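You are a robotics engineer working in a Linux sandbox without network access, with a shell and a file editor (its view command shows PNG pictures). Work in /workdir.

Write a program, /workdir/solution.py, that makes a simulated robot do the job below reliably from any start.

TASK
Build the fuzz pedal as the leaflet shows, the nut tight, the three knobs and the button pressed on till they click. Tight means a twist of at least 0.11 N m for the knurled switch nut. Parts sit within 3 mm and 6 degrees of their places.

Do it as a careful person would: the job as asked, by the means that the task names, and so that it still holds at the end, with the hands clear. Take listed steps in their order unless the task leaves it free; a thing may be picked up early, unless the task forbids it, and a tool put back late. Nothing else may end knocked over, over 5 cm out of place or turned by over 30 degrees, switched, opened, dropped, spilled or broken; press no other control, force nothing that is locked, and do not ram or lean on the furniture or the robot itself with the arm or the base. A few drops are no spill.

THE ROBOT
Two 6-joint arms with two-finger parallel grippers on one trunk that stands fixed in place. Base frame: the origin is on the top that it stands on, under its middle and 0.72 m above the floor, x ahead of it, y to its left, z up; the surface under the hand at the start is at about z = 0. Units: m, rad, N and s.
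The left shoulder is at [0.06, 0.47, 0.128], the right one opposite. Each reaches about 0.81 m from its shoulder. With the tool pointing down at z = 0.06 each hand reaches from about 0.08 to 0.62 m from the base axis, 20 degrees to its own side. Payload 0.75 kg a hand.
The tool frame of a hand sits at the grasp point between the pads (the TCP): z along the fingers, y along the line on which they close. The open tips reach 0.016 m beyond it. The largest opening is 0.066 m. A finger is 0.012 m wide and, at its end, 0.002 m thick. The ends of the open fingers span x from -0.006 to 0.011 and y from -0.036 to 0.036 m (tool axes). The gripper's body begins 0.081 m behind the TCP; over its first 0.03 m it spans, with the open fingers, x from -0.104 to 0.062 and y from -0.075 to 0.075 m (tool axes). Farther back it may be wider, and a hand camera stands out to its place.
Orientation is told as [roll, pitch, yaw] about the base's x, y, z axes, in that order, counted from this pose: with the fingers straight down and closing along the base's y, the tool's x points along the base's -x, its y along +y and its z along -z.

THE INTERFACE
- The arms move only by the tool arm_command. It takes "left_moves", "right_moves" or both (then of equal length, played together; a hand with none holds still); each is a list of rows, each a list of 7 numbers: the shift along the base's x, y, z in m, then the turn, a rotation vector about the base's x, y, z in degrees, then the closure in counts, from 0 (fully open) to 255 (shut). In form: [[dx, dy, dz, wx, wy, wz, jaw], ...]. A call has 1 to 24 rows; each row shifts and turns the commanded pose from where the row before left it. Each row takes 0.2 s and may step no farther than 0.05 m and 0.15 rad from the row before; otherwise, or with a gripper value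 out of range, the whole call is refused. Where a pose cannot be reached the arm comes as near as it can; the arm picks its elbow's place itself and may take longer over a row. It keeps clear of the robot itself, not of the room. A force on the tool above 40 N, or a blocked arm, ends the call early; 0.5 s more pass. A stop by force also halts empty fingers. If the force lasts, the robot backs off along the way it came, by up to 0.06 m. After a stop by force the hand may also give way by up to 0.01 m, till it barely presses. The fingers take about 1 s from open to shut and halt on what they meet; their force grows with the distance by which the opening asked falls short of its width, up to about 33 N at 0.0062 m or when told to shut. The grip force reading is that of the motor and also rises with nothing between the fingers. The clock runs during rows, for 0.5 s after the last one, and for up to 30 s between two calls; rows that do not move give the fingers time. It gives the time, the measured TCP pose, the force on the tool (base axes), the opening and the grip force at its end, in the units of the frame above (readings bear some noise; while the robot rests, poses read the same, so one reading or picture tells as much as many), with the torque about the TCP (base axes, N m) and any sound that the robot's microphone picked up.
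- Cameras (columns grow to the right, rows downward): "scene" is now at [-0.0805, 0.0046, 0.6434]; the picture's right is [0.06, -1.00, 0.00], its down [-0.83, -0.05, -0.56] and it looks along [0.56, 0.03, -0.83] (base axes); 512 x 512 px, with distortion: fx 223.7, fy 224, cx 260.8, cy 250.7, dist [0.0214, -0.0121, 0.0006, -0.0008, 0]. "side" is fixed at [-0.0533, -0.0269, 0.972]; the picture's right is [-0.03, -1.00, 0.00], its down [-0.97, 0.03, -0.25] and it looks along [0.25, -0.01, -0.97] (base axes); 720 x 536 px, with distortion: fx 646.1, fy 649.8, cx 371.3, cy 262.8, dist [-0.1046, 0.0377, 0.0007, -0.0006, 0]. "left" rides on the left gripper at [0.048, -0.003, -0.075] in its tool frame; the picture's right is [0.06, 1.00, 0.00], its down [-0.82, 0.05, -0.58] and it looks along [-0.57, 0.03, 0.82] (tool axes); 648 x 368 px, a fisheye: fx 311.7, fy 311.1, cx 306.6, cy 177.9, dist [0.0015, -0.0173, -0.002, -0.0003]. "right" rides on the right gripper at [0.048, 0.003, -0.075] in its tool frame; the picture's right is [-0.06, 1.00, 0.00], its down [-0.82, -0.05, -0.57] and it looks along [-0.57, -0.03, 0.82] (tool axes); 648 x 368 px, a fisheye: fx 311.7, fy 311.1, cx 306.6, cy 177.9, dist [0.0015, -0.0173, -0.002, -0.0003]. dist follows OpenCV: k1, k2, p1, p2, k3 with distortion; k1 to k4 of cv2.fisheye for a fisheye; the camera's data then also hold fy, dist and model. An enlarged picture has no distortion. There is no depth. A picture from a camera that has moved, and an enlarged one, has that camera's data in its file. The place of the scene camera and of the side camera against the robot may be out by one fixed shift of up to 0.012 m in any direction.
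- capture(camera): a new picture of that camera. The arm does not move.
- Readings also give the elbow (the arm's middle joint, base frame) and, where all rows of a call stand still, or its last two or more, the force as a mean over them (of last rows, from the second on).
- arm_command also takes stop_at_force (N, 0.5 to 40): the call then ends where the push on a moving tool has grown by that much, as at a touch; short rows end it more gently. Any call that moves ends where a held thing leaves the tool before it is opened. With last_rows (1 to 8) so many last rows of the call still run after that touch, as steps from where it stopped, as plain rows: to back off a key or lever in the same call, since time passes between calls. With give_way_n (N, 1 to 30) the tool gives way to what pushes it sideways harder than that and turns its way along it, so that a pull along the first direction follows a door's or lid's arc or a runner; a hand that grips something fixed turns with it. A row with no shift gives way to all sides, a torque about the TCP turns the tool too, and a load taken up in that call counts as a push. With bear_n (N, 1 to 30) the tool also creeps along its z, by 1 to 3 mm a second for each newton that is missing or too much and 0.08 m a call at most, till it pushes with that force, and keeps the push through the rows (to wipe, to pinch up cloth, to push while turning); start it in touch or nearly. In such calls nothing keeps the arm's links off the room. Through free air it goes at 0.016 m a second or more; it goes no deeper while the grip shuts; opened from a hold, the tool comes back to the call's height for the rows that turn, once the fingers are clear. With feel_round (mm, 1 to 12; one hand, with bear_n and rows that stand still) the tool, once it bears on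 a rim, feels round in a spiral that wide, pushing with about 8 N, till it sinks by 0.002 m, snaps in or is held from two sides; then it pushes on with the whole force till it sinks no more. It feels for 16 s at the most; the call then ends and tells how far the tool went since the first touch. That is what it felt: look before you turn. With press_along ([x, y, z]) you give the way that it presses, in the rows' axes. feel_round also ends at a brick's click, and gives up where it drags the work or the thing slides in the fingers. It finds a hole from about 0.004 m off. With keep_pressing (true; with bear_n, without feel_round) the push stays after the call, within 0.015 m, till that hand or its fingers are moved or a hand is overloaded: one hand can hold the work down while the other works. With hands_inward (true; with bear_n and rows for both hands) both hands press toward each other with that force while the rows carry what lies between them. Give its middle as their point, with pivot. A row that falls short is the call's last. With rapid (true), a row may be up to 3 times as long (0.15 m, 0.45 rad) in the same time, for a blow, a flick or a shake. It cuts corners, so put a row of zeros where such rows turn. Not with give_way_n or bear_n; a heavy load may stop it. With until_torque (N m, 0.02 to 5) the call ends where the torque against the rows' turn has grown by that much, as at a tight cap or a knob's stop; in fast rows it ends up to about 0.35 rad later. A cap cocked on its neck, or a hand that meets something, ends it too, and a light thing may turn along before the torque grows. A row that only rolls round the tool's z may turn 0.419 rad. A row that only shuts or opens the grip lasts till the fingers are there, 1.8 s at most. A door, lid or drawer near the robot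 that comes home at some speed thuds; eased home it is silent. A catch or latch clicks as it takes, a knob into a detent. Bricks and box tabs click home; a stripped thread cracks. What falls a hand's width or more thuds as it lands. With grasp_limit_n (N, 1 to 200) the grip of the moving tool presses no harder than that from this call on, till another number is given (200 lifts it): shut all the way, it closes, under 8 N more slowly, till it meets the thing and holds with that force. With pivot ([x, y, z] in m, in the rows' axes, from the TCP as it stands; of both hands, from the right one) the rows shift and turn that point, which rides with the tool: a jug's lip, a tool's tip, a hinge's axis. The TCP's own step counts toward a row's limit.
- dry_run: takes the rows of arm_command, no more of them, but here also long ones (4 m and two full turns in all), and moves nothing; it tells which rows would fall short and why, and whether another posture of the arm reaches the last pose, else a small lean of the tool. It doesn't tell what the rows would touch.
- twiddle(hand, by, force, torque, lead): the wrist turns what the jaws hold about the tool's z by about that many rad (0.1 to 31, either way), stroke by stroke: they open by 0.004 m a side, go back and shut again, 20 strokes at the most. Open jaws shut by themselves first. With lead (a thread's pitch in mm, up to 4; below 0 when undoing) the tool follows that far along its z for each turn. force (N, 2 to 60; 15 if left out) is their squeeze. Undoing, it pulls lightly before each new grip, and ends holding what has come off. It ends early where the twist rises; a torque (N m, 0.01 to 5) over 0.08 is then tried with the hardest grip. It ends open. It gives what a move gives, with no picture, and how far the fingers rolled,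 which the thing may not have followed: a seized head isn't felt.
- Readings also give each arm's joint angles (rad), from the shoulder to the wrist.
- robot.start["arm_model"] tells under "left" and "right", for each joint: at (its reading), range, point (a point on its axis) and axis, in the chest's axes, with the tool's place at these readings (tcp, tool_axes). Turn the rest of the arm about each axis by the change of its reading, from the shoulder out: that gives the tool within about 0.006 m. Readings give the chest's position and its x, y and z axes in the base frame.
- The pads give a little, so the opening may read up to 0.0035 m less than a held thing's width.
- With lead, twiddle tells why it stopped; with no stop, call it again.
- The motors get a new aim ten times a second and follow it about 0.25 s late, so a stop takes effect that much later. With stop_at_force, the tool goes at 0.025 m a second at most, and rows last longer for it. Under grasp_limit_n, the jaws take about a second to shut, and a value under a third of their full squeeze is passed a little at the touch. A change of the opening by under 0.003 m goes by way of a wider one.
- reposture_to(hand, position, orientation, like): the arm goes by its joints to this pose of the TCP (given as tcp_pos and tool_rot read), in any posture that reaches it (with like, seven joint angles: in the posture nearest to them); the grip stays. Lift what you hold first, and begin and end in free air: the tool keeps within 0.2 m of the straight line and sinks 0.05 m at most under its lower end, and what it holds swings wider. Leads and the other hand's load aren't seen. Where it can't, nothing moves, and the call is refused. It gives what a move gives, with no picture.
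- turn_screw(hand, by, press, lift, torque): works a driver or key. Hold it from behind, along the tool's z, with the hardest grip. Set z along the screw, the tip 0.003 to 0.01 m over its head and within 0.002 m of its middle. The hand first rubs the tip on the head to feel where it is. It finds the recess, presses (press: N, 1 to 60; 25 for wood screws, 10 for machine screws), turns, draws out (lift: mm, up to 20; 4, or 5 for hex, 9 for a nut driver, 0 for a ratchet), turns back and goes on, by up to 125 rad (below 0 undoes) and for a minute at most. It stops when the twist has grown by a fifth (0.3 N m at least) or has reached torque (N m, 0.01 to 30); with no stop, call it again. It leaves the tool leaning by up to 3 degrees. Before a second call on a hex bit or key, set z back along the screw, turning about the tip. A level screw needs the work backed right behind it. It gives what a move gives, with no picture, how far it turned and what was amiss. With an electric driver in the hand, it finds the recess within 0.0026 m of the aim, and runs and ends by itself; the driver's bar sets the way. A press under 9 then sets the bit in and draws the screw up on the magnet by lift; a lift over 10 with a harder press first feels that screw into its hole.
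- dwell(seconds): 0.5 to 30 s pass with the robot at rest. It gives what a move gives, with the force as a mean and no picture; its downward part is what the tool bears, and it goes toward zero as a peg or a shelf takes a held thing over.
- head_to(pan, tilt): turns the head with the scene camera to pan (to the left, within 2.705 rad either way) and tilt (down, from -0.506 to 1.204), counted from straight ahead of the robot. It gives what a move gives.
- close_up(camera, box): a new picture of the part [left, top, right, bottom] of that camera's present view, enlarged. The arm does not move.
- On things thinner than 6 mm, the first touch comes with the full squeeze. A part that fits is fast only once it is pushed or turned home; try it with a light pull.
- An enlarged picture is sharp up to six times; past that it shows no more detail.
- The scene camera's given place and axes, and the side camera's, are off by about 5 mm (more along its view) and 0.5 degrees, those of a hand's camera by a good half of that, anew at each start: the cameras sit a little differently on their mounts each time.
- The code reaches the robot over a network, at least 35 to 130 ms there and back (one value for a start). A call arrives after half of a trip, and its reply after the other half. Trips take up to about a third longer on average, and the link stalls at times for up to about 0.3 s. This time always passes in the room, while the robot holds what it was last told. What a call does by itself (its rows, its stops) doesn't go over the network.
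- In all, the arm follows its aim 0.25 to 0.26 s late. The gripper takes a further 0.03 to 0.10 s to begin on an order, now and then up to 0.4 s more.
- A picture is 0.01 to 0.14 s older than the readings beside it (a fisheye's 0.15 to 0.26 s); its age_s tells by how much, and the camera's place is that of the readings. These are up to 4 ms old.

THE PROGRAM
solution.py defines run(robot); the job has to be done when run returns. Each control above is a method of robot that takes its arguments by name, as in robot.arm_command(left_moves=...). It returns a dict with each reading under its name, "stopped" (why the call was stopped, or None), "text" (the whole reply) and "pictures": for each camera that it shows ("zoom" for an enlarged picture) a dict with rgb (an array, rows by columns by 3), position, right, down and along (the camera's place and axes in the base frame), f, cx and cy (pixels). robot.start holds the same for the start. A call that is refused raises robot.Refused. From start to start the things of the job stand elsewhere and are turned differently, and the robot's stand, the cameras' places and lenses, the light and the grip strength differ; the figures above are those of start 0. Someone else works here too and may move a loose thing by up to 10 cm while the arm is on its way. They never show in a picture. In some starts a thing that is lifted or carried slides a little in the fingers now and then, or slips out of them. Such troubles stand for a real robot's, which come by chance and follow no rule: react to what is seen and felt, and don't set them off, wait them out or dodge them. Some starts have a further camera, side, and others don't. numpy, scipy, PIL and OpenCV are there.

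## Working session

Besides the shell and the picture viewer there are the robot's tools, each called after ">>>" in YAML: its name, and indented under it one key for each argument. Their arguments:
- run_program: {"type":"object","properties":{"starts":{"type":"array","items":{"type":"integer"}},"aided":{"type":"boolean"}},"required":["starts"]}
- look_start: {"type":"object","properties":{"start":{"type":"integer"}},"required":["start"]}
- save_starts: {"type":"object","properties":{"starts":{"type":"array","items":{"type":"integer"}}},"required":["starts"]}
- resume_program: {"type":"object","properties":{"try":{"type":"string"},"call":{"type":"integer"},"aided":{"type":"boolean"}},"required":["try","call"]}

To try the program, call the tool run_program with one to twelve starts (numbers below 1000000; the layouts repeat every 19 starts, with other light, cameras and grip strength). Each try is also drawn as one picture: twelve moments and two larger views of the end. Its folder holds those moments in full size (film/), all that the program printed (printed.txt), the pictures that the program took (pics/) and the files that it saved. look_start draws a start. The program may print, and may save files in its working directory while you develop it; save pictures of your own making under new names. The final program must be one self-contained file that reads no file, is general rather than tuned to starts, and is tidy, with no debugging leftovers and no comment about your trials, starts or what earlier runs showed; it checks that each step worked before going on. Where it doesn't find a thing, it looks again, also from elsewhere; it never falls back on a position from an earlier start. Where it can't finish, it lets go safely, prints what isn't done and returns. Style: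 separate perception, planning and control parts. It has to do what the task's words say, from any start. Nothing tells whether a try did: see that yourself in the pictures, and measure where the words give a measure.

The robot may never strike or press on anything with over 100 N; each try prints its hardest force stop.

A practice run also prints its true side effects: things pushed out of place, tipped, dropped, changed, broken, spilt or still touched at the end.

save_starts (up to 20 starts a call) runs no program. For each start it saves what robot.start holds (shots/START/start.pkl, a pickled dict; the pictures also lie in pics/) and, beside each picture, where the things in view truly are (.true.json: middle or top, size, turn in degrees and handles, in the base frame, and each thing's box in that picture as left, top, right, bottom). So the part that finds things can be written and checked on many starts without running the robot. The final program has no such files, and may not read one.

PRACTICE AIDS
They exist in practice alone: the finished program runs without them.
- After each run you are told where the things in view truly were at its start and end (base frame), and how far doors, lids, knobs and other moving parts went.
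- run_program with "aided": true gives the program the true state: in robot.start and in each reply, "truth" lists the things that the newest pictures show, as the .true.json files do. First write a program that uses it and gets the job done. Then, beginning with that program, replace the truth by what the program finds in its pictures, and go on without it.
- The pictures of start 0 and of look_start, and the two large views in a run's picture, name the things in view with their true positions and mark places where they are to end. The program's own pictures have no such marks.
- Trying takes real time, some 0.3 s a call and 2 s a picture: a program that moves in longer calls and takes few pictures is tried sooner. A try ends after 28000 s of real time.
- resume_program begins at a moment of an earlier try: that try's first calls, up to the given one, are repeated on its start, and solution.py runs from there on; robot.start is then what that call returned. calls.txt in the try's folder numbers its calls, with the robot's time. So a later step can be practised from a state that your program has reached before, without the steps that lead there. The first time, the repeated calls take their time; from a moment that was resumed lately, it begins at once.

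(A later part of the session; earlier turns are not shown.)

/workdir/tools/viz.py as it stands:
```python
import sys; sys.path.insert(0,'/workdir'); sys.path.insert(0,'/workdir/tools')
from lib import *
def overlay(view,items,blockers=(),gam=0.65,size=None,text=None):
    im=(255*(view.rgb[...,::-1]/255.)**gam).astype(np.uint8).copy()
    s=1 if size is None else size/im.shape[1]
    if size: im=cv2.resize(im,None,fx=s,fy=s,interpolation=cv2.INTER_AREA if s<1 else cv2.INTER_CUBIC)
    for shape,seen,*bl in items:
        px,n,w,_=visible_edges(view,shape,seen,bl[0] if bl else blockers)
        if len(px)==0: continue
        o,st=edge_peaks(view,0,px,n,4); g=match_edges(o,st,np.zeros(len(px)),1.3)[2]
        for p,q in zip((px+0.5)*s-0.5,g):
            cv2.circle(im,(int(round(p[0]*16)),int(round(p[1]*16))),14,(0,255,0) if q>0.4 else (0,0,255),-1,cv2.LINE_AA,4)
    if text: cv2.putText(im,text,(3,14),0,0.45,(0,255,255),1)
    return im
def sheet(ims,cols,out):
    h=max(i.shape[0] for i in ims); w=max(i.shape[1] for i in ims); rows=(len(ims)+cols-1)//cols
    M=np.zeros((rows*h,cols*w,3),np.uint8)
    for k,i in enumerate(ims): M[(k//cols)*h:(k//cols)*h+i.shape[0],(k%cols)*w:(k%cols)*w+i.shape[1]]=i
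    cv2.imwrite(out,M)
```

```bash
cd /workdir; cat src/25_parts.py src/30_fit.py
```

```text
# Part frames have their origin in the middle of the underside, with z up. The base's switch is at
# its -y end; the battery's terminals face its +x; a knob's pointer lies along its +y.
SWITCH = (0, -39)
SHAFTS = {"red": (-16, 40), "cream": (16, 40), "blue": (0, 16)}


def base_shape():
    shape = Shape(2.0)
    shape.box((-28.6, 28.6), (-55.6, 55.6), (0, 3.9), side=0, foot=0.4)
    for y in (-25, 5):
        shape.box((-19.9, 19.9), (y - 0.72, y + 0.72), (3.9, 7.7), crease=0)
    for sign in (-1, 1):
        shape.box((sign * 25.7 - 0.72, sign * 25.7 + 0.72), (-17.9, -2.1), (3.9, 7.7), crease=0)
        shape.cone(sign * 19, 14, (3.9, 9.9), 3.9)
        shape.cone(sign * 19, 14, (9.9, 16), 2, top=0, foot=0)
        shape.cone(sign * 19, 14, (16, 20), (2, 0.7), top=0, foot=0)
    shape.box((-19.9, 19.9), (44.3, 49.2), (3.9, 9.9), top=0.6, side=0.6, foot=0.6)
    shape.box((-8.8, 8.8), (SWITCH[1] - 8.8, SWITCH[1] + 8.8), (3.9, 30), crease=0.2)
    return switch_shape(shape)


def switch_shape(shape):
    """Adds the switch's threaded bush and its plunger."""
    shape.cone(*SWITCH, (30, 43.5), 5.8, top=0.5, foot=0)
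    shape.cone(*SWITCH, (43.5, 55.2), 4, foot=0, crease=0)
    shape.cone(*SWITCH, (55.2, 58), (4, 1.5), top=0, side=0.5, foot=0)
    return shape


def battery_shape():
    shape = Shape(1.3)
    shape.box((-22.8, 22.8), (-12.62, 12.62), (0.35, 16.6), crease=0.1)
    shape.rectangle((9.4, 21.3), (-11.2, 11.2), 17.3)
    return shape


def board_shape():
    shape = Shape(1.3)
    shape.box((-24.4, 24.4), (-21.9, 21.9), (0.1, 1.5), side=0, crease=0.1)
    for sign in (-1, 1):
        shape.ring(sign * 19, -16, 1.5, 2.58)
    for x, y in SHAFTS.values():
        shape.cone(x, y - 30, (1.5, 20.05), 7.8, crease=0.2)
        shape.cone(x, y - 30, (20.05, 31.7), 3, top=0.7, foot=0.5, crease=0)
        shape.cone(x, y - 30, (31.7, 33.8), (3, 1.05), top=0.5, side=0.5, foot=0, crease=0)
    return shape


def shell_shape():
    shape = Shape(2.0)
    shape.box((-29, 29), (-56, 56), (0, 29), crease=0.6)
    shape.ring(*SWITCH, 29, 6.53)
    for x, y in SHAFTS.values():
        shape.ring(x, y, 29, 3.97)
    return shape


def ring_shape(outer, inner, height):
    shape = Shape(0.8)
    shape.cone(0, 0, (0, height), outer, crease=0.7)
    shape.ring(0, 0, height, inner)
    shape.bore(inner)
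    return shape


def button_shape():
    shape = Shape(0.8)
    shape.cone(0, 0, (0, 10.8), 12)
    shape.ring(0, 0, 8, 12, weight=0.2, faces=[-EZ])
    shape.bore(4.3)
    return shape


def knob_shape(pointer=True):
    shape = Shape(0.8)
    shape.cone(0, 0, (0, 14.4), 8.45, crease=0.2)
    shape.cone(0, 0, (14.4, 16), (8.45, 7), foot=0, crease=0.2)
    shape.ring(0, 0, 10.1, 8.45, weight=0.2, faces=[-EZ])
    shape.bore(3.3)
    if pointer:
        shape.rectangle((-0.82, 0.82), (0, 7), 16.2, weight=2)
    return shape


FULL_OPENING = 66.0                     # mm
PADS = np.array([2.4, 0, 11]) * MM      # the middle of the pads in the tool frame


@functools.lru_cache(maxsize=64)
def finger_shape(opening):
    """Both fingers in the tool frame, at an opening in millimetres, as the hand's camera sees them."""
    shape = Shape(1.0)
    for sign in (-1, 1):
        inner, outer = sign * opening / 2, sign * (opening / 2 + 1.46)
        shape.line((7.45, inner, 16), (-2.65, inner, 16), weight=3)
        shape.line((7.45, inner, 16), (7.45, outer, 16), weight=3)
        shape.line((-2.65, inner, 16), (-13.15, inner + sign * 2.91, -14))
        shape.line((7.45, outer, 16), (14.4, outer + sign * 10.44, -14))
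        shape.hull([(2.4 + x * half, y, z) for x in (-1, 1) for half, y, z in (
            (4.8, inner + sign * 0.3, 15.7), (4.8, outer - sign * 0.3, 15.7),
            (25, inner + sign * 6.2, -44), (17, outer + sign * 20, -44))])
    return shape


def tray_shape(length, width):
    shape = Shape(4.0)
    shape.box((-length / 2, length / 2), (-width / 2, width / 2), (0, 8), side=0, foot=0.5)
    return shape


def solid(x, y, z):
    shape = Shape(10.0)
    shape.hull(list(itertools.product(x, y, z)))
    return shape


def pillar(*steps):
    """Upright cylinders on one axis, each given as (radius, foot, top)."""
    shape = Shape(3.0)
    for radius, foot, top in steps:
        shape.cone(0, 0, (foot, top), radius)
    return shape


def microphone_shape():
    shape = pillar((23, 225, 280), (21, 280, 340), (26, 340, 356), (5, 356, 400))
    for height in (238, 252, 266):
        shape.ring(0, 0, height, 23, faces=[-EZ])
    return shape


def leaflet_shape():
    """The row of leaflets; the origin lies on their front foot line, and they lean back along x."""
    shape = Shape(10.0)
    shape.hull([(x, y, z) for y in (-900, 900) for x, z in ((0, 0), (200, 0), (200, 270), (95, 270))])
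    return shape


@dataclass
class Grip:
    centre: tuple               # where the middle of the pads goes (mm)
    width: float                # of the part between the pads (mm)
    turns: tuple = tuple(range(0, 360, 15))     # of the closing line from the part's y (degrees)
    cost: float = 0.0           # how much less good it is than the best grip


@dataclass
class Part:
    label: str
    shape: Shape
    grips: list
    seat: tuple = (0, 0, 0)     # its place on the base (mm)
    stops: list = ()            # just above each thing that guides it: height over its seat and aim's tolerance (mm)
    round: bool = False         # whether every turn about its axis looks and fits the same


def knob_part(colour):
    return Part(colour + " knob", knob_shape(), [Grip((0, 0, 9.5), 17)], (*SHAFTS[colour], 34), [(14, 1)])


PARTS = {
    "base": Part("base", base_shape(), [Grip((*SWITCH, 21), 17.6, (0, 180)), Grip((*SWITCH, 21), 17.6, (90, 270), 4)]),
    "battery": Part("battery", battery_shape(), [Grip((1, 0, 12), 48, (90, 270)), Grip((0, 0, 11), 26, (0, 180), 1)],
                    (-1, -10, 4), [(8, 1)]),
    "board": Part("circuit board", board_shape(), [Grip((0, 10, 13), 47.6, (90, 270)), Grip((0, -15, 15), 16, (90, 270), 3)],
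                  (0, 30, 10), [(14, 0.8)]),
    "shell": Part("shell", shell_shape(), [Grip((0, -28, 19), 58, (90, 270)), Grip((0, 0, 19), 58, (90, 270), 2),
                                           Grip((0, 28, 19), 58, (90, 270), 4)],
                  (0, 0, 4), [(31, 1.2), (18.5, 0.8)]),
    "washer": Part("washer", ring_shape(10.45, 6.5, 2.5), [Grip((0, 0, 2), 21), Grip((0, 0, 4.2), 21, cost=2)],
                   (*SWITCH, 33), [(29, 1.2), (13, 0.45)], True),
    "nut": Part("nut", ring_shape(10.5, 6.4, 8), [Grip((0, 0, 6.5), 21)], (*SWITCH, 35.5),
                [(26.5, 1.2), (10.5, 0.45)], True),
    "red": knob_part("red"),
    "cream": knob_part("cream"),
    "blue": knob_part("blue"),
    "button": Part("button", button_shape(), [Grip((0, 0, 7), 24)], (*SWITCH, 50), [(12, 1)], True),
}
RINGS = ("washer", "nut")       # they are let go at their last stop and slide down the bush
CLICKING = (*SHAFTS, "button")
PLAIN_KNOB = knob_shape(pointer=False)


def plain_shape(name):
    """A part's shape without what would tell how a knob is turned."""
    return PLAIN_KNOB if name in SHAFTS else PARTS[name].shape


def seat_of(name):
    return pose(np.array(PARTS[name].seat) * MM)


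def swung(tool, frame):
    """The poses that a held part takes when it swings round the line between the pads."""
    pads = tool @ pose(PADS)
    return [pads @ pose(rotation=rot(swing * DEG * EY)) @ inverse(pads) @ frame for swing in range(-80, 81, 8)]


def turned_about_switch(frame):
    """The poses that the shell takes when the pedal turns along with the nut."""
    switch = pose((*np.multiply(SWITCH, MM), 0))
    return [turned @ inverse(switch) for turned in spun(frame @ switch, range(-120, 25, 6))]


def cocked(base):
    """The poses of a ring that hangs askew on the end of the switch's bush."""
    top = base @ pose(np.array([*SWITCH, 43.5]) * MM)
    return [turned @ pose((0, 0.005, 0), rot(tilt * DEG * EX)) @ pose((0, -0.0065, 0))
            for turned in spun(top, range(0, 360, 30)) for tilt in (0, 18, 35)]


def resting(name, roll):
    """A part's pose on a level floor, with its middle over the origin, rolled over by so many degrees."""
    shape = PARTS[name].shape
    frame = pose(rotation=rot(roll * DEG * (EY if name == "shell" else EX)))
    return shifted(frame, -np.r_[apply(frame, shape.middle())[:2], apply(frame, shape.corners())[:, 2].min()])


# ======================================================================================
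# Perception: fitting a model's edges to a picture
# ======================================================================================

class View:
    """An enlarged (pinhole) picture with its brightness and colour gradients at several scales."""

    CHANNELS = np.array([[0.33, 0.45, 0.22], [0.9, -0.9, 0.0], [0.35, 0.35, -0.7]], np.float32)

    def __init__(self, picture):
        self.rgb = picture["rgb"]
        self.f, self.centre = float(picture["f"]), np.array([picture["cx"], picture["cy"]], float)
        self.size = np.array(self.rgb.shape[1::-1])
        self.frame = camera_frame(picture)
        self._levels = {}

    def project(self, points):
        return self.centre + self.f * points[:, :2] / np.maximum(points[:, 2:], 1e-4)

    def ray(self, pixels):
        pixels = np.atleast_2d(pixels)
        return np.c_[(pixels - self.centre) / self.f, np.ones(len(pixels))]

    def level(self, level):
        """Gradients along x and y and the local brightness of the picture halved `level` times."""
        if level not in self._levels:
            image = cv2.transform(self.rgb.astype(np.float32), self.CHANNELS)
            for _ in range(level):
                image = cv2.pyrDown(image)
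            image = cv2.GaussianBlur(image, (0, 0), 0.7)
            slopes = [cv2.Sobel(image, cv2.CV_32F, dx, 1 - dx, scale=0.125) for dx in (1, 0)]
            self._levels[level] = (*slopes, cv2.GaussianBlur(image[..., 0], (0, 0), 2.0) + 12)
        return self._levels[level]

    def oriented(self, level):
        """Edge strength for each of eight directions of the edge's normal, slightly widened."""
        if ("oriented", level) not in self._levels:
            gx, gy, light = self.level(level)
            xx, yy, xy = (gx * gx).sum(2), (gy * gy).sum(2), (gx * gy).sum(2)
            maps = []
            for angle in np.arange(8) * np.pi / 8:
                cos, sin = np.float32(np.cos(angle)), np.float32(np.sin(angle))
                across = cos * cos * xx + 2 * cos * sin * xy + sin * sin * yy
                power = np.maximum(across - 3 * (xx + yy - across), 0) / light ** 2
                strength = power / (power + np.float32(0.045 ** 2))
                maps.append(cv2.GaussianBlur(strength, (0, 0), 0.8) - 0.6 * cv2.blur(strength, (9, 9)))
            self._levels["oriented", level] = maps
        return self._levels["oriented", level]


def camera_frame(picture):
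    left, _, right = np.linalg.svd(np.array([picture["right"], picture["down"], picture["along"]], float).T)
    return pose(picture["position"], left @ right)


def visible_edges(view, shape, seen, blockers):
    """Pixels, normals, weights and pose derivatives of the edges in sight.

    `seen` is the part's pose in the camera frame; `blockers` lists (shape, pose in the camera
    frame, margin) of whatever may stand in front of it.
    """
    eye = inverse(seen)[:3, 3]
    points, tangents, weights = shape.edges(eye)
    in_camera = apply(seen, points)
    pixels = view.project(in_camera)
    keep = (weights > 0) & (in_camera[:, 2] > 0.02) & np.all((pixels > 4) & (pixels < view.size - 5), 1)
    keep[keep] = ~shape.hides(points[keep], eye, -0.12 * MM)
    for other, frame, margin in blockers:
        back = inverse(frame)
        keep[keep] = ~other.hides(apply(back, in_camera[keep]), back[:3, 3], margin)
    points, in_camera, pixels = points[keep], in_camera[keep], pixels[keep]
    along = (view.project(in_camera + 1e-4 * tangents[keep] @ seen[:3, :3].T) - pixels) * in_camera[:, 2:] / view.f / 1e-4
    normals = unit(np.c_[-along[:, 1], along[:, 0]])
    depth = in_camera[:, 2:]
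    by_shift = view.f / depth * np.c_[normals, -(normals * in_camera[:, :2]).sum(1) / depth[:, 0]] @ seen[:3, :3]
    weights = weights[keep] * np.clip(np.linalg.norm(along, axis=1), 0, 1)
    return pixels, normals, weights, np.c_[by_shift, np.cross(points, by_shift)]


def edge_peaks(view, level, pixels, normals, reach):
    """Offsets (in full-size pixels) and strengths of the edges found along each normal."""
    scale = 2 ** level
    steps = np.arange(-reach - 1, reach + 2, dtype=np.float32)
    tangents = np.c_[normals[:, 1], -normals[:, 0]]
    grid = (pixels[:, None, None] / scale + steps[None, :, None, None] * normals[:, None, None]
            + np.array([-2.0, 0, 2.0])[None, None, :, None] * tangents[:, None, None])
    grid = grid.reshape(len(pixels), -1, 2).astype(np.float32)
    gx, gy, light = (cv2.remap(image, grid, None, cv2.INTER_LINEAR, borderMode=cv2.BORDER_REPLICATE)
                     .reshape(len(pixels), len(steps), 3, -1).mean(2) for image in view.level(level))
    nx, ny = normals[:, 0, None, None], normals[:, 1, None, None]
    across, along = ((gx * nx + gy * ny) ** 2).sum(2), ((gx * ny - gy * nx) ** 2).sum(2)
    size = np.sqrt(across)
    before, here, after = size[:, :-2], size[:, 1:-1], size[:, 2:]
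    around = np.minimum(np.roll(size, 3, 1), np.roll(size, -3, 1))[:, 1:-1]
    power = np.maximum((here - 0.7 * np.minimum(around, here)) ** 2 - 4 * along[:, 1:-1], 0)
    strength = ((here >= before) & (here > after)) * np.sqrt(power) / light[:, 1:-1, 0]
    offsets = steps[1:-1] + np.clip(0.5 * (before - after) / np.minimum(before - 2 * here + after, -1e-6), -0.5, 0.5)
    return offsets * scale, strength


@dataclass
class Fit:
    seen: np.ndarray            # the part's pose in the camera frame
    information: np.ndarray     # what the picture alone says about a step of that pose
    score: float                # share of the expected edges that were found
    support: float              # weight of the edges found

    @property
    def merit(self):
        """The edges found less most of those missed; unlike the score, it does not favour a part's plainer side."""
        return self.support * (1.8 - 0.8 / max(self.score, 1e-6))


def match_edges(offsets, strength, predicted, width):
    """Where each sample's edge most likely lies, how sure that is, and how well it is met."""
    near = np.exp(-0.5 * ((offsets - predicted[:, None]) / width) ** 2)
    power = strength ** 2
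    votes = near * power / (power + 0.08 ** 2)
    total = votes.sum(1) + 1e-9
    return (votes * offsets).sum(1) / total, total / (total + 0.1), (near * power / (power + 0.03 ** 2)).max(1)


def refine(view, shape, seen, prior, covariance, blockers=(), levels=(2, 1, 0, 0)):
    """Pull the pose onto the picture's edges, from coarse to fine, held near the prior pose."""
    stiffness = np.linalg.inv(covariance)
    fit = Fit(seen, np.zeros((6, 6)), 0.0, 0.0)
    for level in levels:
        pixels, normals, weights, slopes = visible_edges(view, shape, fit.seen, blockers)
        if len(pixels) < 12:
            return Fit(fit.seen, np.zeros((6, 6)), 0.0, 0.0)
        offsets, strength = edge_peaks(view, level, pixels, normals, 7)
        error, step = offset(prior, fit.seen), np.zeros(6)
        noise = np.hypot(0.5 * 2 ** level, 0.06 * MM * view.f / np.linalg.norm(fit.seen[:3, 3]))
        worth = weights * min(1.0, 40 / weights.sum()) / noise ** 2
        for width in np.array([2.6, 2.6, 1.9, 1.9, 1.4, 1.4, 1.1, 1.1]) * 2 ** level:
            target, sure, _ = match_edges(offsets, strength, slopes @ step, width)
            information = slopes.T @ (slopes * (sure * worth)[:, None])
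            step = np.linalg.solve(information + stiffness, slopes.T @ (sure * worth * target) - stiffness @ error)
        found = match_edges(offsets, strength, slopes @ step, 1.3 * 2 ** level)[2] @ weights
        fit = Fit(nudged(fit.seen, step), information, found / weights.sum(), found)
    return fit


def slide(view, shape, seen, radius, level, blockers=()):
    """The best shift of the model across the picture within `radius` pixels: (score, shifted pose)."""
    pixels, normals, weights, _ = visible_edges(view, shape, seen, blockers)
    if len(pixels) < 12:
        return -1.0, seen
    every = max(1, len(pixels) // 140)
    pixels, normals, weights = pixels[::every], normals[::every], weights[::every]
    scale = 2 ** level
    reach = int(np.ceil(radius / scale))
    maps = view.oriented(level)
    height, width = maps[0].shape
    bins = np.round(np.arctan2(normals[:, 1], normals[:, 0]) / (np.pi / 8)).astype(int) % 8
    total = np.zeros((2 * reach + 1, 2 * reach + 1), np.float32)
    for (u, v), direction, weight in zip(np.round(pixels / scale).astype(int) - reach, bins, weights.astype(np.float32)):
        u0, v0, u1, v1 = max(u, 0), max(v, 0), min(u + 2 * reach + 1, width), min(v + 2 * reach + 1, height)
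        total[v0 - v:v1 - v, u0 - u:u1 - u] += weight * maps[direction][v0:v1, u0:u1]
    row, column = np.unravel_index(np.argmax(total), total.shape)
    middle = pixels.mean(0)
    old, new = unit(view.ray([middle, middle + scale * np.array([column - reach, row - reach])]))
    return total[row, column] / (weights.sum() + 3), pose(rotation=rot(np.cross(old, new))) @ seen


def guesses(view, shape, prior, covariance, blockers, level):
    """Poses round the prior that differ in the model's size and turn, spaced to suit the level."""
    _, normals, weights, slopes = visible_edges(view, shape, prior, blockers)
    if len(weights) < 12:
        return [prior]
    root = np.linalg.cholesky(covariance)
    scale = np.sqrt(weights / weights.sum())[:, None]
    moves = scale * slopes @ root
    moves -= scale * normals @ np.linalg.lstsq(scale * normals, moves, rcond=None)[0]
    _, sizes, ways = np.linalg.svd(moves, full_matrices=False)
    spacing = 1.5 * 2 ** level
    while np.prod(2 * (counts := np.floor(2.5 * sizes / spacing + 0.3).astype(int)) + 1) > 80:
        spacing *= 1.15
    steps = [np.array(index) * spacing / np.maximum(sizes, 1e-6)
             for index in itertools.product(*(range(-n, n + 1) for n in counts))]
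    return [nudged(prior, root @ ways.T @ step) for step in steps if step @ step < 12]


def level_for(shape, per_metre):
    """How often a picture may be halved for a search while the part stays recognisable."""
    return int(np.clip(np.log2(np.ptp(shape.corners(), axis=0).max() * per_metre / 45), 0, 2))


def locate(view, shape, priors, covariance, blockers=(), keep=3):
    """Search the picture round each prior pose and return the fit that explains it best."""
    middle = shape.middle()
    per_metre = view.f / max(np.linalg.norm(apply(priors[0], middle)), 0.03)
    to_middle = carried_over(pose(middle))[:3]
    across = priors[0][:3, :3] @ to_middle
    across -= np.outer(unit(apply(priors[0], middle)), unit(apply(priors[0], middle)) @ across)
    radius = 3 * np.sqrt(np.linalg.eigvalsh(across @ covariance @ across.T)[-1]) * per_metre + 8
    level = level_for(shape, per_metre)
    tried = [(*slide(view, shape, guess, radius, level, blockers), prior)
             for prior in priors for guess in guesses(view, shape, prior, covariance, blockers, level)]
    tried.sort(key=lambda entry: -entry[0])
    levels = (*range(level, 0, -1), 0, 0)
    stiffness = np.linalg.inv(covariance)
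    fits = []
    for _, start, prior in tried[:keep]:
        fit = refine(view, shape, start, prior, covariance, blockers, (level, *levels))
        error = offset(prior, fit.seen)
        fits.append((fit.support / (fit.support / max(fit.score, 1e-6) + 8) - 0.002 * error @ stiffness @ error, fit))
    return max(fits, key=lambda entry: entry[0])[1]


def best_of(view, shape, candidates, reach, covariance, blockers=(), keep=6):
    """The best fit among many candidate poses, each of which may lie `reach` off across the picture."""
    per_metre = view.f / np.linalg.norm(candidates[0][:3, 3])
    slid = [slide(view, shape, seen, reach * per_metre, level_for(shape, per_metre), blockers) for seen in candidates]
    slid.sort(key=lambda entry: -entry[0])
    return max((locate(view, shape, [seen], covariance, blockers, keep=2) for _, seen in slid[:keep]), key=lambda fit: fit.score)


def colours_at(view, seen, points):
    """The picture's colours at points of a part's frame, given as an array of rows by columns by 3."""
    pixels = view.project(apply(seen, points.reshape(-1, 3))).reshape(*points.shape[:2], 2).astype(np.float32)
    return cv2.remap(view.rgb.astype(np.float32), pixels, None, cv2.INTER_LINEAR, borderMode=cv2.BORDER_REPLICATE)


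def pointer_turn(view, seen):
    """By how much a knob's pointer is turned from the y of the fitted pose, and how clearly it shows."""
    turns, radii = np.arange(180) * 2 * DEG, np.linspace(2.5, 6, 8) * MM
    points = np.dstack([-np.outer(radii, np.sin(turns)), np.outer(radii, np.cos(turns)), np.full((8, 180), 16.1 * MM)])
    light = np.log(colours_at(view, seen, points) + 10)
    beside = np.roll(light, 15, 1), np.roll(light, -15, 1)
    stripe = np.median(np.minimum(*(np.linalg.norm(light - side, axis=2) for side in beside)), 0)
    stripe = np.convolve(np.tile(stripe, 3), np.ones(7) / 7, "same")[180:360]
    near = np.abs(wrap(turns - turns[np.argmax(stripe)])) < 25 * DEG
    return np.angle((stripe[near] ** 2 * np.exp(1j * turns[near])).sum()), stripe.max() - stripe[~near].max()
```

```bash
cd /workdir; cat tools/harness.py; cat tools/lg.sh tools/sum.sh tools/off.py; W=190 tools/lg.sh 037_start25 0 70
```

```text
"""Dev-only: logging, overlays, checkpoints."""
import sys, os, pickle, time, traceback; sys.path.insert(0,'/workdir'); sys.path.insert(0,'/workdir/tools')
import lib
from lib import *
from viz import overlay
np.set_printoptions(linewidth=200,suppress=True,precision=2)
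TRUE={'base':'pedal base','battery':'block battery','board':'circuit board','shell':'pedal shell','washer':'nylon washer','nut':'knurled switch nut','button':'footswitch button','red':'red pedal knob','cream':'cream pedal knob','blue':'blue pedal knob'}
LOG=open('log.txt','w'); os.makedirs('ov',exist_ok=True)
def log(*a): print(f'[{P.n}]',*a,file=LOG,flush=True)
class Proxy:
    n=0; truth={}; t=0
    def bind(s,robot): s.r=robot; s.start=robot.start; s.Refused=robot.Refused; s.note(robot.start); return s
    def note(s,r):
        s.t=r.get('t',s.t)
        for t in r.get('truth') or []:
            if isinstance(t,dict):
                o=s.truth.get(t['name']); s.truth[t['name']]=t
                if o and t['name'] not in TRUE.values() and (np.abs(np.subtract(o['centre'],t['centre'])).max()>.0015 or abs((o['yaw']-t['yaw']+180)%360-180)>1.5): log('!! moved',t['name'],o['centre'],o['yaw'],'->',t['centre'],t['yaw'])
    def __getattr__(s,k):
        if k.startswith('__') or k in('r','start','Refused'): raise AttributeError(k)
        def call(**kw):
            r=getattr(s.r,k)(**kw); s.n+=1; s.note(r)
            if k not in('close_up','capture'):
                h=kw.get('hand') or ('left' if 'left_moves' in kw else 'right'); rows=kw.get(h+'_moves')
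                o={a:b for a,b in kw.items() if not a.endswith('moves')}
                extra=[l for l in r['text'].split('\n') if l.strip() and not l.startswith(('t:','left_','right_','chest','head pan','left joints','right joints'))]
                log(f"t={r['t']:.0f}",k if k!='arm_command' else '',h[0],len(rows or ()),(np.sum(rows,0)[:3]*1000).round(1) if rows else '',o or '','p',(np.array(r[h+'_tcp_pos'])*1000).round(1),'F',r[h+'_force'],'Tz',r[h+'_torque'][2],'w',round(r[h+'_gripper_width']*1000,1),r[h+'_finger_force'],r['stopped'] or '',' | '.join(extra)[:400])
            return r
        return call
    def __reduce__(s): return (getP,())
P=Proxy()
def getP(): return P
def mmdeg(e): return np.r_[e[:3]/MM,e[3:]/DEG].round(1)
_fit=HandCamera.fit; _look=HandCamera.look; ITEMS=[]
def fit(self,view,name,*a,**k):
    t=time.time(); prior=self.belief.pose(name,self.name); sd=np.sqrt(np.diag(self.belief.doubt(name,self.name))); bl=self.blockers(name); f=_fit(self,view,name,*a,**k)
    log('   fit',name,f'{f.score:.2f} {f.support:.0f} chi {self.surprise(name,f):.0f} f{view.f:.0f}','innov',mmdeg(offset(prior,f.seen)),'sd',mmdeg(sd),f'{time.time()-t:.1f}s')
    if ITEMS and ITEMS[0][0] is not view: ITEMS.clear()
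    ITEMS.append((view,self.belief.shapes[name],f.seen,bl,f'{name} {f.score:.2f}'))
    cv2.imwrite(f'ov/{P.n:03d}.jpg',overlay(view,[i[1:4] for i in ITEMS],text=f'{P.n} '+' '.join(i[4] for i in ITEMS)))
    return f
HandCamera.fit=fit
_cg=lib.choose_grasp
def cg(belief,name,*a,**k):
    t=time.time(); g=_cg(belief,name,*a,**k)
    log("   grasp",name,None if g is None else (g.hand,f"cost {g.cost:.1f} open {g.opening:.0f} z in part",g.tool[:3,2].round(2),"cam side",(belief.pose(name)@g.tool)[:2,0].round(1)),f"{time.time()-t:.1f}s"); return g
lib.choose_grasp=cg
MOVES=[]; _send=Arm.send
def send(self,aims,still=0,sense=np.zeros(6),**o):
    rec=dict(h=self.hand,q0=self.angles.copy(),a0=self.aim.copy(),aims=np.array(aims),still=still,o=o,load=self.load,sag=self.friction.sag.copy(),drag=self.friction.drag.copy(),n=P.n)
    try: return _send(self,aims,still,sense,**o)
    finally:
        rec.update(q1=self.angles.copy(),F=self.force,T=self.torque,push=self.push,stop=self.reply['stopped']); pickle.dump(rec,MOVEF); MOVEF.flush()
        if self.push>2: log(f'   push {self.push:.1f}')
MOVEF=open('moves.pkl','wb'); Arm.send=send
def checkpoint(job,tag,extra=None):
    st=P.start; P.start=None
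    pickle.dump((job,extra,P.n),open(f'cp_{tag}.pkl','wb')); P.start=st; log('== checkpoint',tag); print('cp',tag,P.n)
def restore(run,tag):
    job,extra,P.n=pickle.load(open(f'/workdir/runs/{run}/cp_{tag}.pkl','rb')); return job,extra
def true_pose(name):
    t=P.truth[TRUE[name]]; T=pose(t['centre'],rot(EZ*t['yaw']*DEG)); return T@pose([-.001*(name=='battery'),0,-t['size'][2]/2]),t['tilt']
def fake_survey(job,names=None):
    P.head_to(pan=0.0,tilt=1.1); P.capture(camera='scene'); B=job.belief; rng=np.random.default_rng(0)
    for n in names or PARTS:
        if TRUE[n] not in P.truth: print('no truth',n); continue
        T,tilt=true_pose(n); B.shapes[n]=PARTS[n].shape; B.place(n,None,T,spread(3*MM,np.array([1+tilt,1+tilt,3])*DEG))
    if names: return
    ex=spread(.1*MM,.01*DEG)
    for n,k,sh in(('knob tray','knob board',tray_shape(170,130)),('case tray','case board',tray_shape(200,180))):
        t=P.truth[k]; B.shapes[n]=sh; B.place(n,None,pose([*t['centre'][:2],0],rot(EZ*t['yaw']*DEG)),ex)
    B.shapes['mic']=pillar((33,215,350),(28,350,470)); B.place('mic',None,pose([*P.truth['boom microphone']['centre'][:2],0]),ex)
    B.shapes['leaflets']=leaflet_shape(); B.place('leaflets',None,pose([P.truth['pedal leaflet']['centre'][0]-.1,0,0]),ex)
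def rel(job,n):
    B=job.belief; return mmdeg(offset(B.pose('base')@seat_of(n),B.pose(n)))
def true_rel(n):
    return mmdeg(offset(true_pose('base')[0]@seat_of(n),true_pose(n)[0])),true_pose(n)[1],P.truth[TRUE[n]]['foot_top_z']
def calib(job):
    B=job.belief
    for h in HANDS: log('   calib',h,'bias',(B.local[h+' bias']*1000).round(),'flange',mmdeg(offset(pose(),B.local[h])),'sd',mmdeg(np.sqrt(np.diag(B.covariance[B.block[h],B.block[h]]))),'cam',(B.local[h+' camera'][:3,3]*1000).round(1))
# ---- tracing of the job
def trace(cls,*names):
    for n in names:
        def mk(n,f):
            def g(self,*a,**k):
                log('>>',n,*[x for x in a if isinstance(x,str)]); r=f(self,*a,**k)
                if isinstance(r,(bool,np.bool_,float)): log('<<',n,r if isinstance(r,(bool,np.bool_)) else round(r*1000,2))
                return r
            return g
        setattr(cls,n,mk(n,getattr(cls,n)))
trace(Job,'pick','deliver','set_down','insert','press_home','screw_nut','take_nut','tighten','recover','search','prepare_base')
trace(HandCamera,'recognise','find_among')
def wrapm(cls,n):
    def deco(h):
        f=getattr(cls,n); setattr(cls,n,lambda self,*a,**k:h(f,self,*a,**k))
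    return deco
def tr(n):
    try: e,t,z=true_rel(n); return f'true {e} tilt {t}'
    except KeyError: return ''
@wrapm(Job,'lower')
def _(f,s,frame,lowest):
    n=s.arm.load; log('   lower from',mmdeg(offset(frame,s.belief.pose(n)))); r=f(s,frame,lowest); log('   lower to' if r else '   lower to HELD',round(lowest*1000,1),mmdeg(offset(frame,s.belief.pose(n)))); return r
@wrapm(Job,'line_up')
def _(f,s,n,seat,h,tol):
    r=f(s,n,seat,h,tol); log('   lined up',n,r,mmdeg(offset(seat(),s.belief.pose(n))),tr(n)); return r
@wrapm(Job,'tighten')
def _(f,s):
    r=f(s); log('== seat fast',bool(r[0]),round(r[1],1),'bear',s.bearing,tr('nut')); return r
@wrapm(HandCamera,'colour_of')
def _(f,s,v,n,seen):
    r=f(s,v,n,seen); log('   colour',n,r); return r
@wrapm(Arm,'roll')
def _(f,s,*a,**k):
    r=f(s,*a,**k)
    try: log('   roll',round(a[0],2),'Tz',s.torque[2],'nut',(P.truth[TRUE['nut']]['yaw']-P.truth[TRUE['base']]['yaw'])%360,'base',P.truth[TRUE['base']]['yaw'],P.truth[TRUE['base']]['centre'])
    except KeyError: pass
    return r
@wrapm(HandCamera,'turn_of')
def _(f,s,n):
    r=f(s,n); log('   turn of',n,round(r/DEG,1)); return r
@wrapm(Job,'check_seat')
def _(f,s,n,clicked):
    try: f(s,n,clicked)
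    finally: log('== seat',n,'clicked',clicked,mmdeg(offset(s.seat(n),s.belief.pose(n))),tr(n),n in s.done)
@wrapm(Job,'advance')
def _(f,s,n):
    st=P.start; P.start=None; pickle.dump((s,None,P.n),open(f'cp_{P.n}.pkl','wb')); P.start=st; log('== step',n,f't={P.t:.0f}')
    try: f(s,n)
    except Exception as e: log('!! trouble',repr(e)); raise
@wrapm(HandCamera,'any_way_round')
def _(f,s,view,n):
    t=time.time(); r=f(s,view,n); log('   any way',n,f'{r.score:.2f} tilt {tilt_of(s.belief.pose(s.name)@r.seen)/DEG:.0f} {time.time()-t:.1f}s')
    cv2.imwrite(f'ov/{P.n:03d}w.jpg',overlay(view,[(s.belief.shapes[n],r.seen,s.blockers(n))],text=f'{P.n} any {n} {r.score:.2f}')); return r
_pt=lib.pointer_turn
def pt(*a): r=_pt(*a); log('   pointer',np.round(r,2)); return r
lib.pointer_turn=pt
@wrapm(Survey,'update')
def _(f,s,table,*a):
    pickle.dump(([(v.rgb,v.f,v.centre,v.frame) for v in table.views],table.camera),open(f'map_{P.n}.pkl','wb'))
    t=time.time(); f(s,table,*a); B=s.belief
    im=np.clip(np.exp(table.colour[...,2:]+np.dstack([table.colour[...,1],0*table.colour[...,0],table.colour[...,0]]))*100,0,255).astype(np.uint8)*table.known[...,None]
    im=np.ascontiguousarray(im[::-1,::-1]); out=[]
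    for n in PARTS:
        if n in B.shapes:
            m=apply(B.pose(n),B.shapes[n].middle()); c=table.cells(m[None])[0]; cv2.putText(im,n,(int(1039-c[1]),int(639-c[0])),0,.45,(0,255,255),1)
            if TRUE[n] in P.truth: out.append(f"{n} {((m-P.truth[TRUE[n]]['centre'])*1000).round().astype(int)}")
        else: out.append(n+' MISSING')
    cv2.imwrite(f'ov/{P.n:03d}map.jpg',im); log('   survey',*out,f'{time.time()-t:.1f}s')
_print=print
SAID=[]
class Abort(BaseException): pass
def lprint(*a):
    a=[str(x).replace('; the commanded pose is now the measured one','').replace('; trying again','') for x in a]
    _print(f'[{P.n}]',*a); log('PRINT',*a); SAID.append(a[0][:40])
    if SAID.count(SAID[-1])>=4 or len(SAID)>14 or P.n>1100: raise Abort
lib.print=lprint
def patch(job):
    job.__dict__.setdefault('bearing',16)
def dev_run(robot,resume=None):
    P.bind(robot); t=time.time()
    try:
        if resume:
            job,_=restore(*resume); patch(job); job.work(); job.let_go(); print(job.remaining())
        else: lib.run(P)
    except Abort: print('dev abort')
    except Exception: print(traceback.format_exc()[-900:]); log(traceback.format_exc())
    print(f'calls {P.n} t {P.t:.0f} real {time.time()-t:.0f}')
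#!/bin/bash
# lg.sh run [from to] : events only, or full log between calls
d=$(ls -d /workdir/runs/$1* | head -1)
if [ -z "$2" ]; then grep -E "== seat|PRINT|!!|any way|<< (take_nut|tighten)|lower to|grasp |>> (set_down|press_home|search)|pointer" $d/log.txt | cut -c1-170 | head -${N:-70}
else awk -v a=$2 -v b=$3 '{n=substr($1,2,length($1)-2)+0; if(n>=a&&n<=b)print}' $d/log.txt | sed -E 's/ +/ /g; s/\[ /[/g; s/ \]/]/g' | cut -c1-${W:-170}; fi
#!/bin/bash
# sum.sh run
for d in /workdir/runs/$1*; do echo "== $(basename $d)"; grep -aE "== seat fast|!! moved" $d/log.txt | sed 's/== seat fast//; s/ true.*\(\[.*\]\) tilt.*/ \1/; s/  */ /g' | cut -c1-130; grep -a "== step" $d/log.txt | awk '{printf "%s%s ", $1,substr($4,1,3)}'; echo; done
"""Offline access to checkpoints."""
import sys,os,tempfile; sys.path.insert(0,'/workdir/tools'); os.chdir(tempfile.mkdtemp())
from harness import *
import glob
def cp(run,n):
    run=os.path.basename(glob.glob(f'/workdir/runs/{run}*')[0]); return restore(run,n)[0]
[1] t=2 l 7 [-76.1 0.8 2.7] p [199.8 89.4 271.] F [6.2, -16.5, 8.9] Tz -0.03 w 65.8 0.2 
[2] t=5 l 11 [3.8 209.4 -74.3] p [201.4 299.7 205.7] F [5.7, -7.2, 6.1] Tz 0.01 w 65.8 0.0 
[3] t=7 l 9 [72.8 139.8 -6.8] p [269.5 440.4 197.7] F [-7.5, -0.2, -4.9] Tz -0.01 w 65.8 0.0 
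[4] t=10 r 8 [-116.4 -1. 1.5] p [201.3 -156.2 238.8] F [5.2, 10.5, 4.7] Tz 0.04 w 65.9 0.1 
[5] t=12 r 9 [-0.1 -142.9 -41.9] p [197.2 -301.7 200.8] F [3.3, 6.7, 4.5] Tz 0.04 w 65.9 0.0 
[6] t=14 r 9 [76.8 -139.5 -1.9] p [271.5 -441.5 197.7] F [-5.7, 0.8, -1.5] Tz -0.04 w 65.9 0.1 
[7] t=16 head_to r 0 {'pan': 0.0, 'tilt': 1.1} p [271.6 -441.5 197.8] F [-4.8, 0.5, -1.4] Tz -0.04 w 65.9 0.0 
[17] survey base [3 2 0] battery [-1 2 -1] board [6 5 -4] shell [9 11 -4] washer [-1 0 0] nut [4 0 0] red [-5 0 0] cream [-1 -1 0] blue [1 0 0] button [1 -1 -1] 9.1s
[17] == step base t=16
[17] >> prepare_base
[17] >> pick base
[17] grasp base ('left', 'cost 0.7 open 32 z in part', array([0., 0., -1.]), 'cam side', array([-0.7, 0.7])) 0.0s
[18] t=31 l 15 [81.9 -351.6 -92.2] p [353.2 91.6 102.5] F [-10.5, 13.1, -2.5] Tz 0.05 w 32.0 0.1 
[19] fit left 0.91 133 chi 4 f511 innov [0.5 -1.1 5.9 0.3 -0. 0.6] sd [3.5 3.5 3.5 0.4 0.4 0.4] 0.2s
[19] >> recognise base
[20] fit base 0.84 340 chi 0 f425 innov [0.2 5.6 2. 1. 0.3 1.3] sd [18.7 18.6 12.1 2.5 3. 4.8] 0.9s
[20] fit base 0.49 191 chi 1428 f425 innov [0.3 -14. 0.1 -2.1 3. -178.8] sd [18.7 18.6 12.1 2.5 3. 4.8] 0.9s
[20] << recognise True
[20] grasp base ('left', 'cost 0.9 open 32 z in part', array([-0.17, 0. , -0.98]), 'cam side', array([-0.7, 0.7])) 0.2s
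[21] t=37 l 6 [-10.4 9.6 0.6] p [344.9 100.2 95.] F [10.9, -13.8, -0.1] Tz 0.02 w 32.0 0.0 
[22] fit left 0.97 141 chi 0 f511 innov [0. 0. -0.1 0.1 -0.1 0.1] sd [0.1 0. 0.2 0.2 0.2 0.2] 0.1s
[23] fit base 0.80 339 chi 1 f641 innov [0.3 -0.7 0.6 0. -0.2 0.2] sd [2.1 1.3 1.8 0.5 0.5 0.4] 0.5s
[24] t=39 l 5 [1.2 0.8 -18.3] p [345.4 99.4 89.7] F [1.3, -1.9, 5.8] Tz 0.05 w 32.0 0.0 
[25] t=42 l 9 [7.5 -6.2 -53.5] p [352.6 93.6 35.8] F [0.4, -1.4, 6.0] Tz 0.05 w 32.0 0.0 
[26] fit base 0.77 244 chi 1 f530 innov [0.3 -1.6 0.1 -0.1 -0.1 0.2] sd [1.8 1.4 1.3 1.5 1.5 1.5] 0.3s
[27] t=43 l 3 [1.1 -0.6 -0.2] p [352.5 94.2 34.9] F [-1.9, 1.5, 3.5] Tz 0.07 w 32.0 0.0 
[28] t=44 l 1 [0. 0. 0.] p [352.9 94.9 33.] F [-4.3, 6.5, 3.1] Tz -0.07 w 17.6 28.4 
[29] t=46 l 7 [0.3 -1.9 53.2] p [352. 95.9 67.8] F [0.6, -1.4, -11.3] Tz -0.02 w 17.6 28.4 
[29] == step base t=46
[29] >> deliver base
[30] fit base 0.74 218 chi 0 f541 innov [0. -0.1 0. 0.3 -0.5 -0.2] sd [1.3 1.3 1.3 3.4 3.4 3.4] 2.0s
[30] >> set_down base
[31] t=52 l 11 [-104.6 -82.8 -16.] p [250.6 13.2 66.5] F [-6.2, 14.0, -2.1] Tz 0.02 w 17.6 27.9 
[32] fit base 0.66 194 chi 0 f556 innov [0.2 -0.1 0.2 -0.2 0.2 0.] sd [0.5 0.5 0.6 1.5 1.5 1.5] 0.3s
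[33] t=55 l 7 [1.6 2.2 -28.2] p [252.5 12.1 43.1] F [2.3, -2.6, 3.4] Tz -0.06 w 17.6 27.9 
[33] lower from [0. -1.4 10.9 0.1 -0.2 -0.1]
[34] t=56 l 3 [-2. -1.5 3.9] p [251.6 12.5 39.7] F [5.4, -9.4, -0.3] Tz -0.07 w 17.6 27.8 
[35] t=57 l 3 [-0.2 1.1 -10.5] p [251.8 12.1 36.5] F [0.6, -1.7, 3.9] Tz 0.06 w 17.6 28.0 
[36] t=59 l 3 [0.5 -1.5 -1.4] p [251.5 12.3 34.] F [-0.1, 1.1, 2.8] Tz -0.02 w 17.6 28.2 
[37] t=60 l 3 [-0.9 1.9 -5.] p [251.5 12.1 33.] F [0.6, 0.3, 7.9] Tz -0.1 w 17.6 27.8 
[37] push 3.0
[38] t=61 l 3 [1.2 -2.1 1.] p [251.6 12.1 33.] F [-0.7, 3.3, 7.6] Tz -0.08 w 17.6 27.8 
[39] t=62 l 3 [0.4 -0. -0.6] p [251.6 12. 33.] F [-0.1, 3.0, 10.1] Tz -0.1 w 17.6 27.2 
[39] push 4.2
[39] lower to HELD -15.0 [-0.6 -0.4 0.8 -0. 0.3 0.2]
[40] t=63 l 2 [0.9 -1.4 11.] p [251.5 12. 33.1] F [-2.7, 6.2, -3.8] Tz 0.04 w 17.6 27.8 
[41] t=64 l 1 [0. 0. 0.] p [251.2 12.5 33.1] F [-3.0, 6.3, -1.1] Tz 0.04 w 24.5 0.0 
[42] t=66 l 7 [1.3 8.4 53.9] p [250.1 19.6 78.8] F [0.6, -0.8, -7.5] Tz 0.04 w 24.5 0.0 
[42] >> recognise base
[43] fit base 0.80 314 chi 0 f560 innov [-0.8 0.2 -0.2 -0.4 0. -0.] sd [2.6 2.3 2.3 5. 5. 5.] 0.3s
[43] fit base 0.20 78 chi 1265 f560 innov [0.7 5.9 7. -5.7 -24.1 -175.5] sd [2.6 2.3 2.3 5. 5. 5.] 0.5s
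[43] << recognise True
[43] == step base t=66
[43] >> prepare_base
[44] t=70 l 6 [-43.2 -6.7 33.7] p [210.3 12. 126.4] F [-4.4, 16.1, -4.2] Tz 0.0 w 24.5 0.1 
[45] fit base 0.78 318 chi 3 f805 innov [-0.9 0.2 -1.4 0.5 0.3 -0.1] sd [2.3 2. 1.4 0.4 0.4 0.4] 0.2s
[46] t=74 l 17 [61.5 428.1 80.1] p [270.9 436.8 206.1] F [0.5, -0.3, -7.1] Tz 0.01 w 24.5 0.1 
[47] t=78 r 17 [-63. 426.4 -80.5] p [212.6 -18.8 114.3] F [-4.1, -9.0, -0.3] Tz 0.02 w 65.9 0.0 
[48] fit right 0.93 131 chi 3 f511 innov [-1.5 0.3 4.3 0. 0.5 0.2] sd [3.5 3.5 3.5 0.3 0.3 0.3] 0.2s
[49] fit base 0.71 237 chi 133 f374 innov [50.6 -80.3 -6.7 0.4 -0.4 -3.1] sd [14.2 14.6 13.6 2.5 2.6 2.8] 0.2s
[49] >> recognise base
[50] fit base 0.70 237 chi 133 f374 innov [50.7 -80.3 -6.7 0.4 -0.4 -3.1] sd [14.2 14.6 13.6 2.5 2.6 2.8] 0.2s
[50] fit base 0.21 72 chi 6288 f374 innov [32.6 -58.5 13.4 -5.4 12.4 177.6] sd [14.2 14.6 13.6 2.5 2.6 2.8] 0.2s
[51] any way base 0.15 tilt 39 2.7s
[51] << recognise True
[51] == step battery t=78
[51] >> pick battery
[51] grasp battery ('left', 'cost 1.5 open 62 z in part', array([0., 0., -1.]), 'cam side', array([-0.9, 0.5])) 0.4s
[52] t=87 r 18 [81.8 -433.2 84.8] p [291.3 -446.6 202.8] F [-4.6, -0.6, -5.1] Tz 0.03 w 65.9 0.1 
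[53] t=91 l 16 [-153.5 -372.2 -117.7] p [120.5 68.5 89.8] F [-1.7, 12.9, -1.7] Tz -0.04 w 61.3 0.0 
[53] >> recognise battery
[54] fit battery 0.83 139 chi 8 f975 innov [-1.8 -15.5 -1.8 -0.6 -0.9 5.6] sd [6. 6.1 4.1 8. 8. 4.2] 0.3s
[54] fit battery 0.69 117 chi 1750 f975 innov [-1.8 -15.3 -1.3 1.3 -1.1 -174.6] sd [6. 6.1 4.1 8. 8. 4.2] 0.3s
[54] << recognise True
[54] grasp battery ('left', 'cost 1.3 open 62 z in part', array([0., 0., -1.]), 'cam side', array([-0.9, 0.4])) 0.2s
[55] t=95 l 6 [15.4 -6.5 -44.9] p [132.3 59.3 48.7] F [-0.5, 0.6, 4.4] Tz 0.05 w 61.3 0.1 
[56] fit battery 0.80 134 chi 1 f1151 innov [-0.7 -0.4 0.7 -0. 0.5 -0.2] sd [1.5 1.3 1.1 0.4 0.6 0.4] 0.3s
[57] t=97 l 5 [-0. -0.5 -9.3] p [133.4 57.6 40.5] F [0.3, -1.9, 5.6] Tz -0.05 w 61.3 0.0 
[58] t=98 l 3 [-0. 0.7 5.4] p [133.6 59.4 39.2] F [2.1, -9.5, -0.5] Tz -0.02 w 61.3 0.1 
[59] t=100 l 6 [-1.3 -0.3 -21.5] p [133.8 59.4 24.3] F [0.5, -2.5, 5.2] Tz -0.06 w 61.3 0.1 
[60] fit battery 0.81 134 chi 0 f954 innov [-0.2 -0.4 0.3 -0.2 0.1 -0.] sd [1.4 1.2 1.1 1.5 1.6 1.5] 0.2s
[61] t=101 l 3 [0. -0.2 -2.1] p [134. 59.1 22.6] F [1.2, -2.2, 5.4] Tz 0.03 w 61.3 0.1 
[62] t=103 l 1 [0. 0. 0.] p [133.9 59.2 22.2] F [0.3, 1.1, 6.4] Tz -0.06 w 47.2 28.0 
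[63] t=105 l 7 [1.4 -4.4 56.4] p [133.4 58.8 62.9] F [1.1, -1.1, -8.8] Tz 0.05 w 47.2 28.3 
[63] == step battery t=105
[63] >> deliver battery
[64] fit battery 0.79 132 chi 0 f969 innov [0.1 0.5 0.2 0.2 0.2 0.] sd [1.3 1.2 1.2 3.4 3.4 3.4] 0.2s
[64] >> insert battery
[65] t=109 l 8 [120. -15.7 19.4] p [252.4 42.1 92.1] F [-6.5, 14.4, -2.8] Tz 0.05 w 47.2 27.5 
[66] fit base 0.35 58 chi 48 f840 innov [32.7 0.7 1.9 -0.3 -0.2 3.2] sd [5. 5.7 1.3 0.4 0.4 2.2] 0.3s
[67] fit base 0.34 62 chi 21 f750 innov [33. 0.8 1.9 -0.2 -0.2 3.3] sd [7.7 8.2 1.3 0.4 0.4 6.3] 0.7s
[68] fit base 0.36 62 chi 27 f809 innov [31. 1.4 5.7 0. -1.6 3.3] sd [6.3 6.9 4.2 4. 4. 4.5] 0.5s
[68] !! trouble Trouble('the pedal is not where it was seen')
[68] PRINT the pedal is not where it was seen
[68] >> recover
[69] t=112 l 2 [-1.4 -0.3 4.3] p [253.6 40.9 93.9] F [0.8, -3.6, 1.2] Tz 0.0 w 47.2 28.2 
[70] t=114 l 8 [-0.9 0.8 54.9] p [252.1 40. 136.8] F [0.5, -0.3, -7.9] Tz -0.02 w 47.2 28.1 
```

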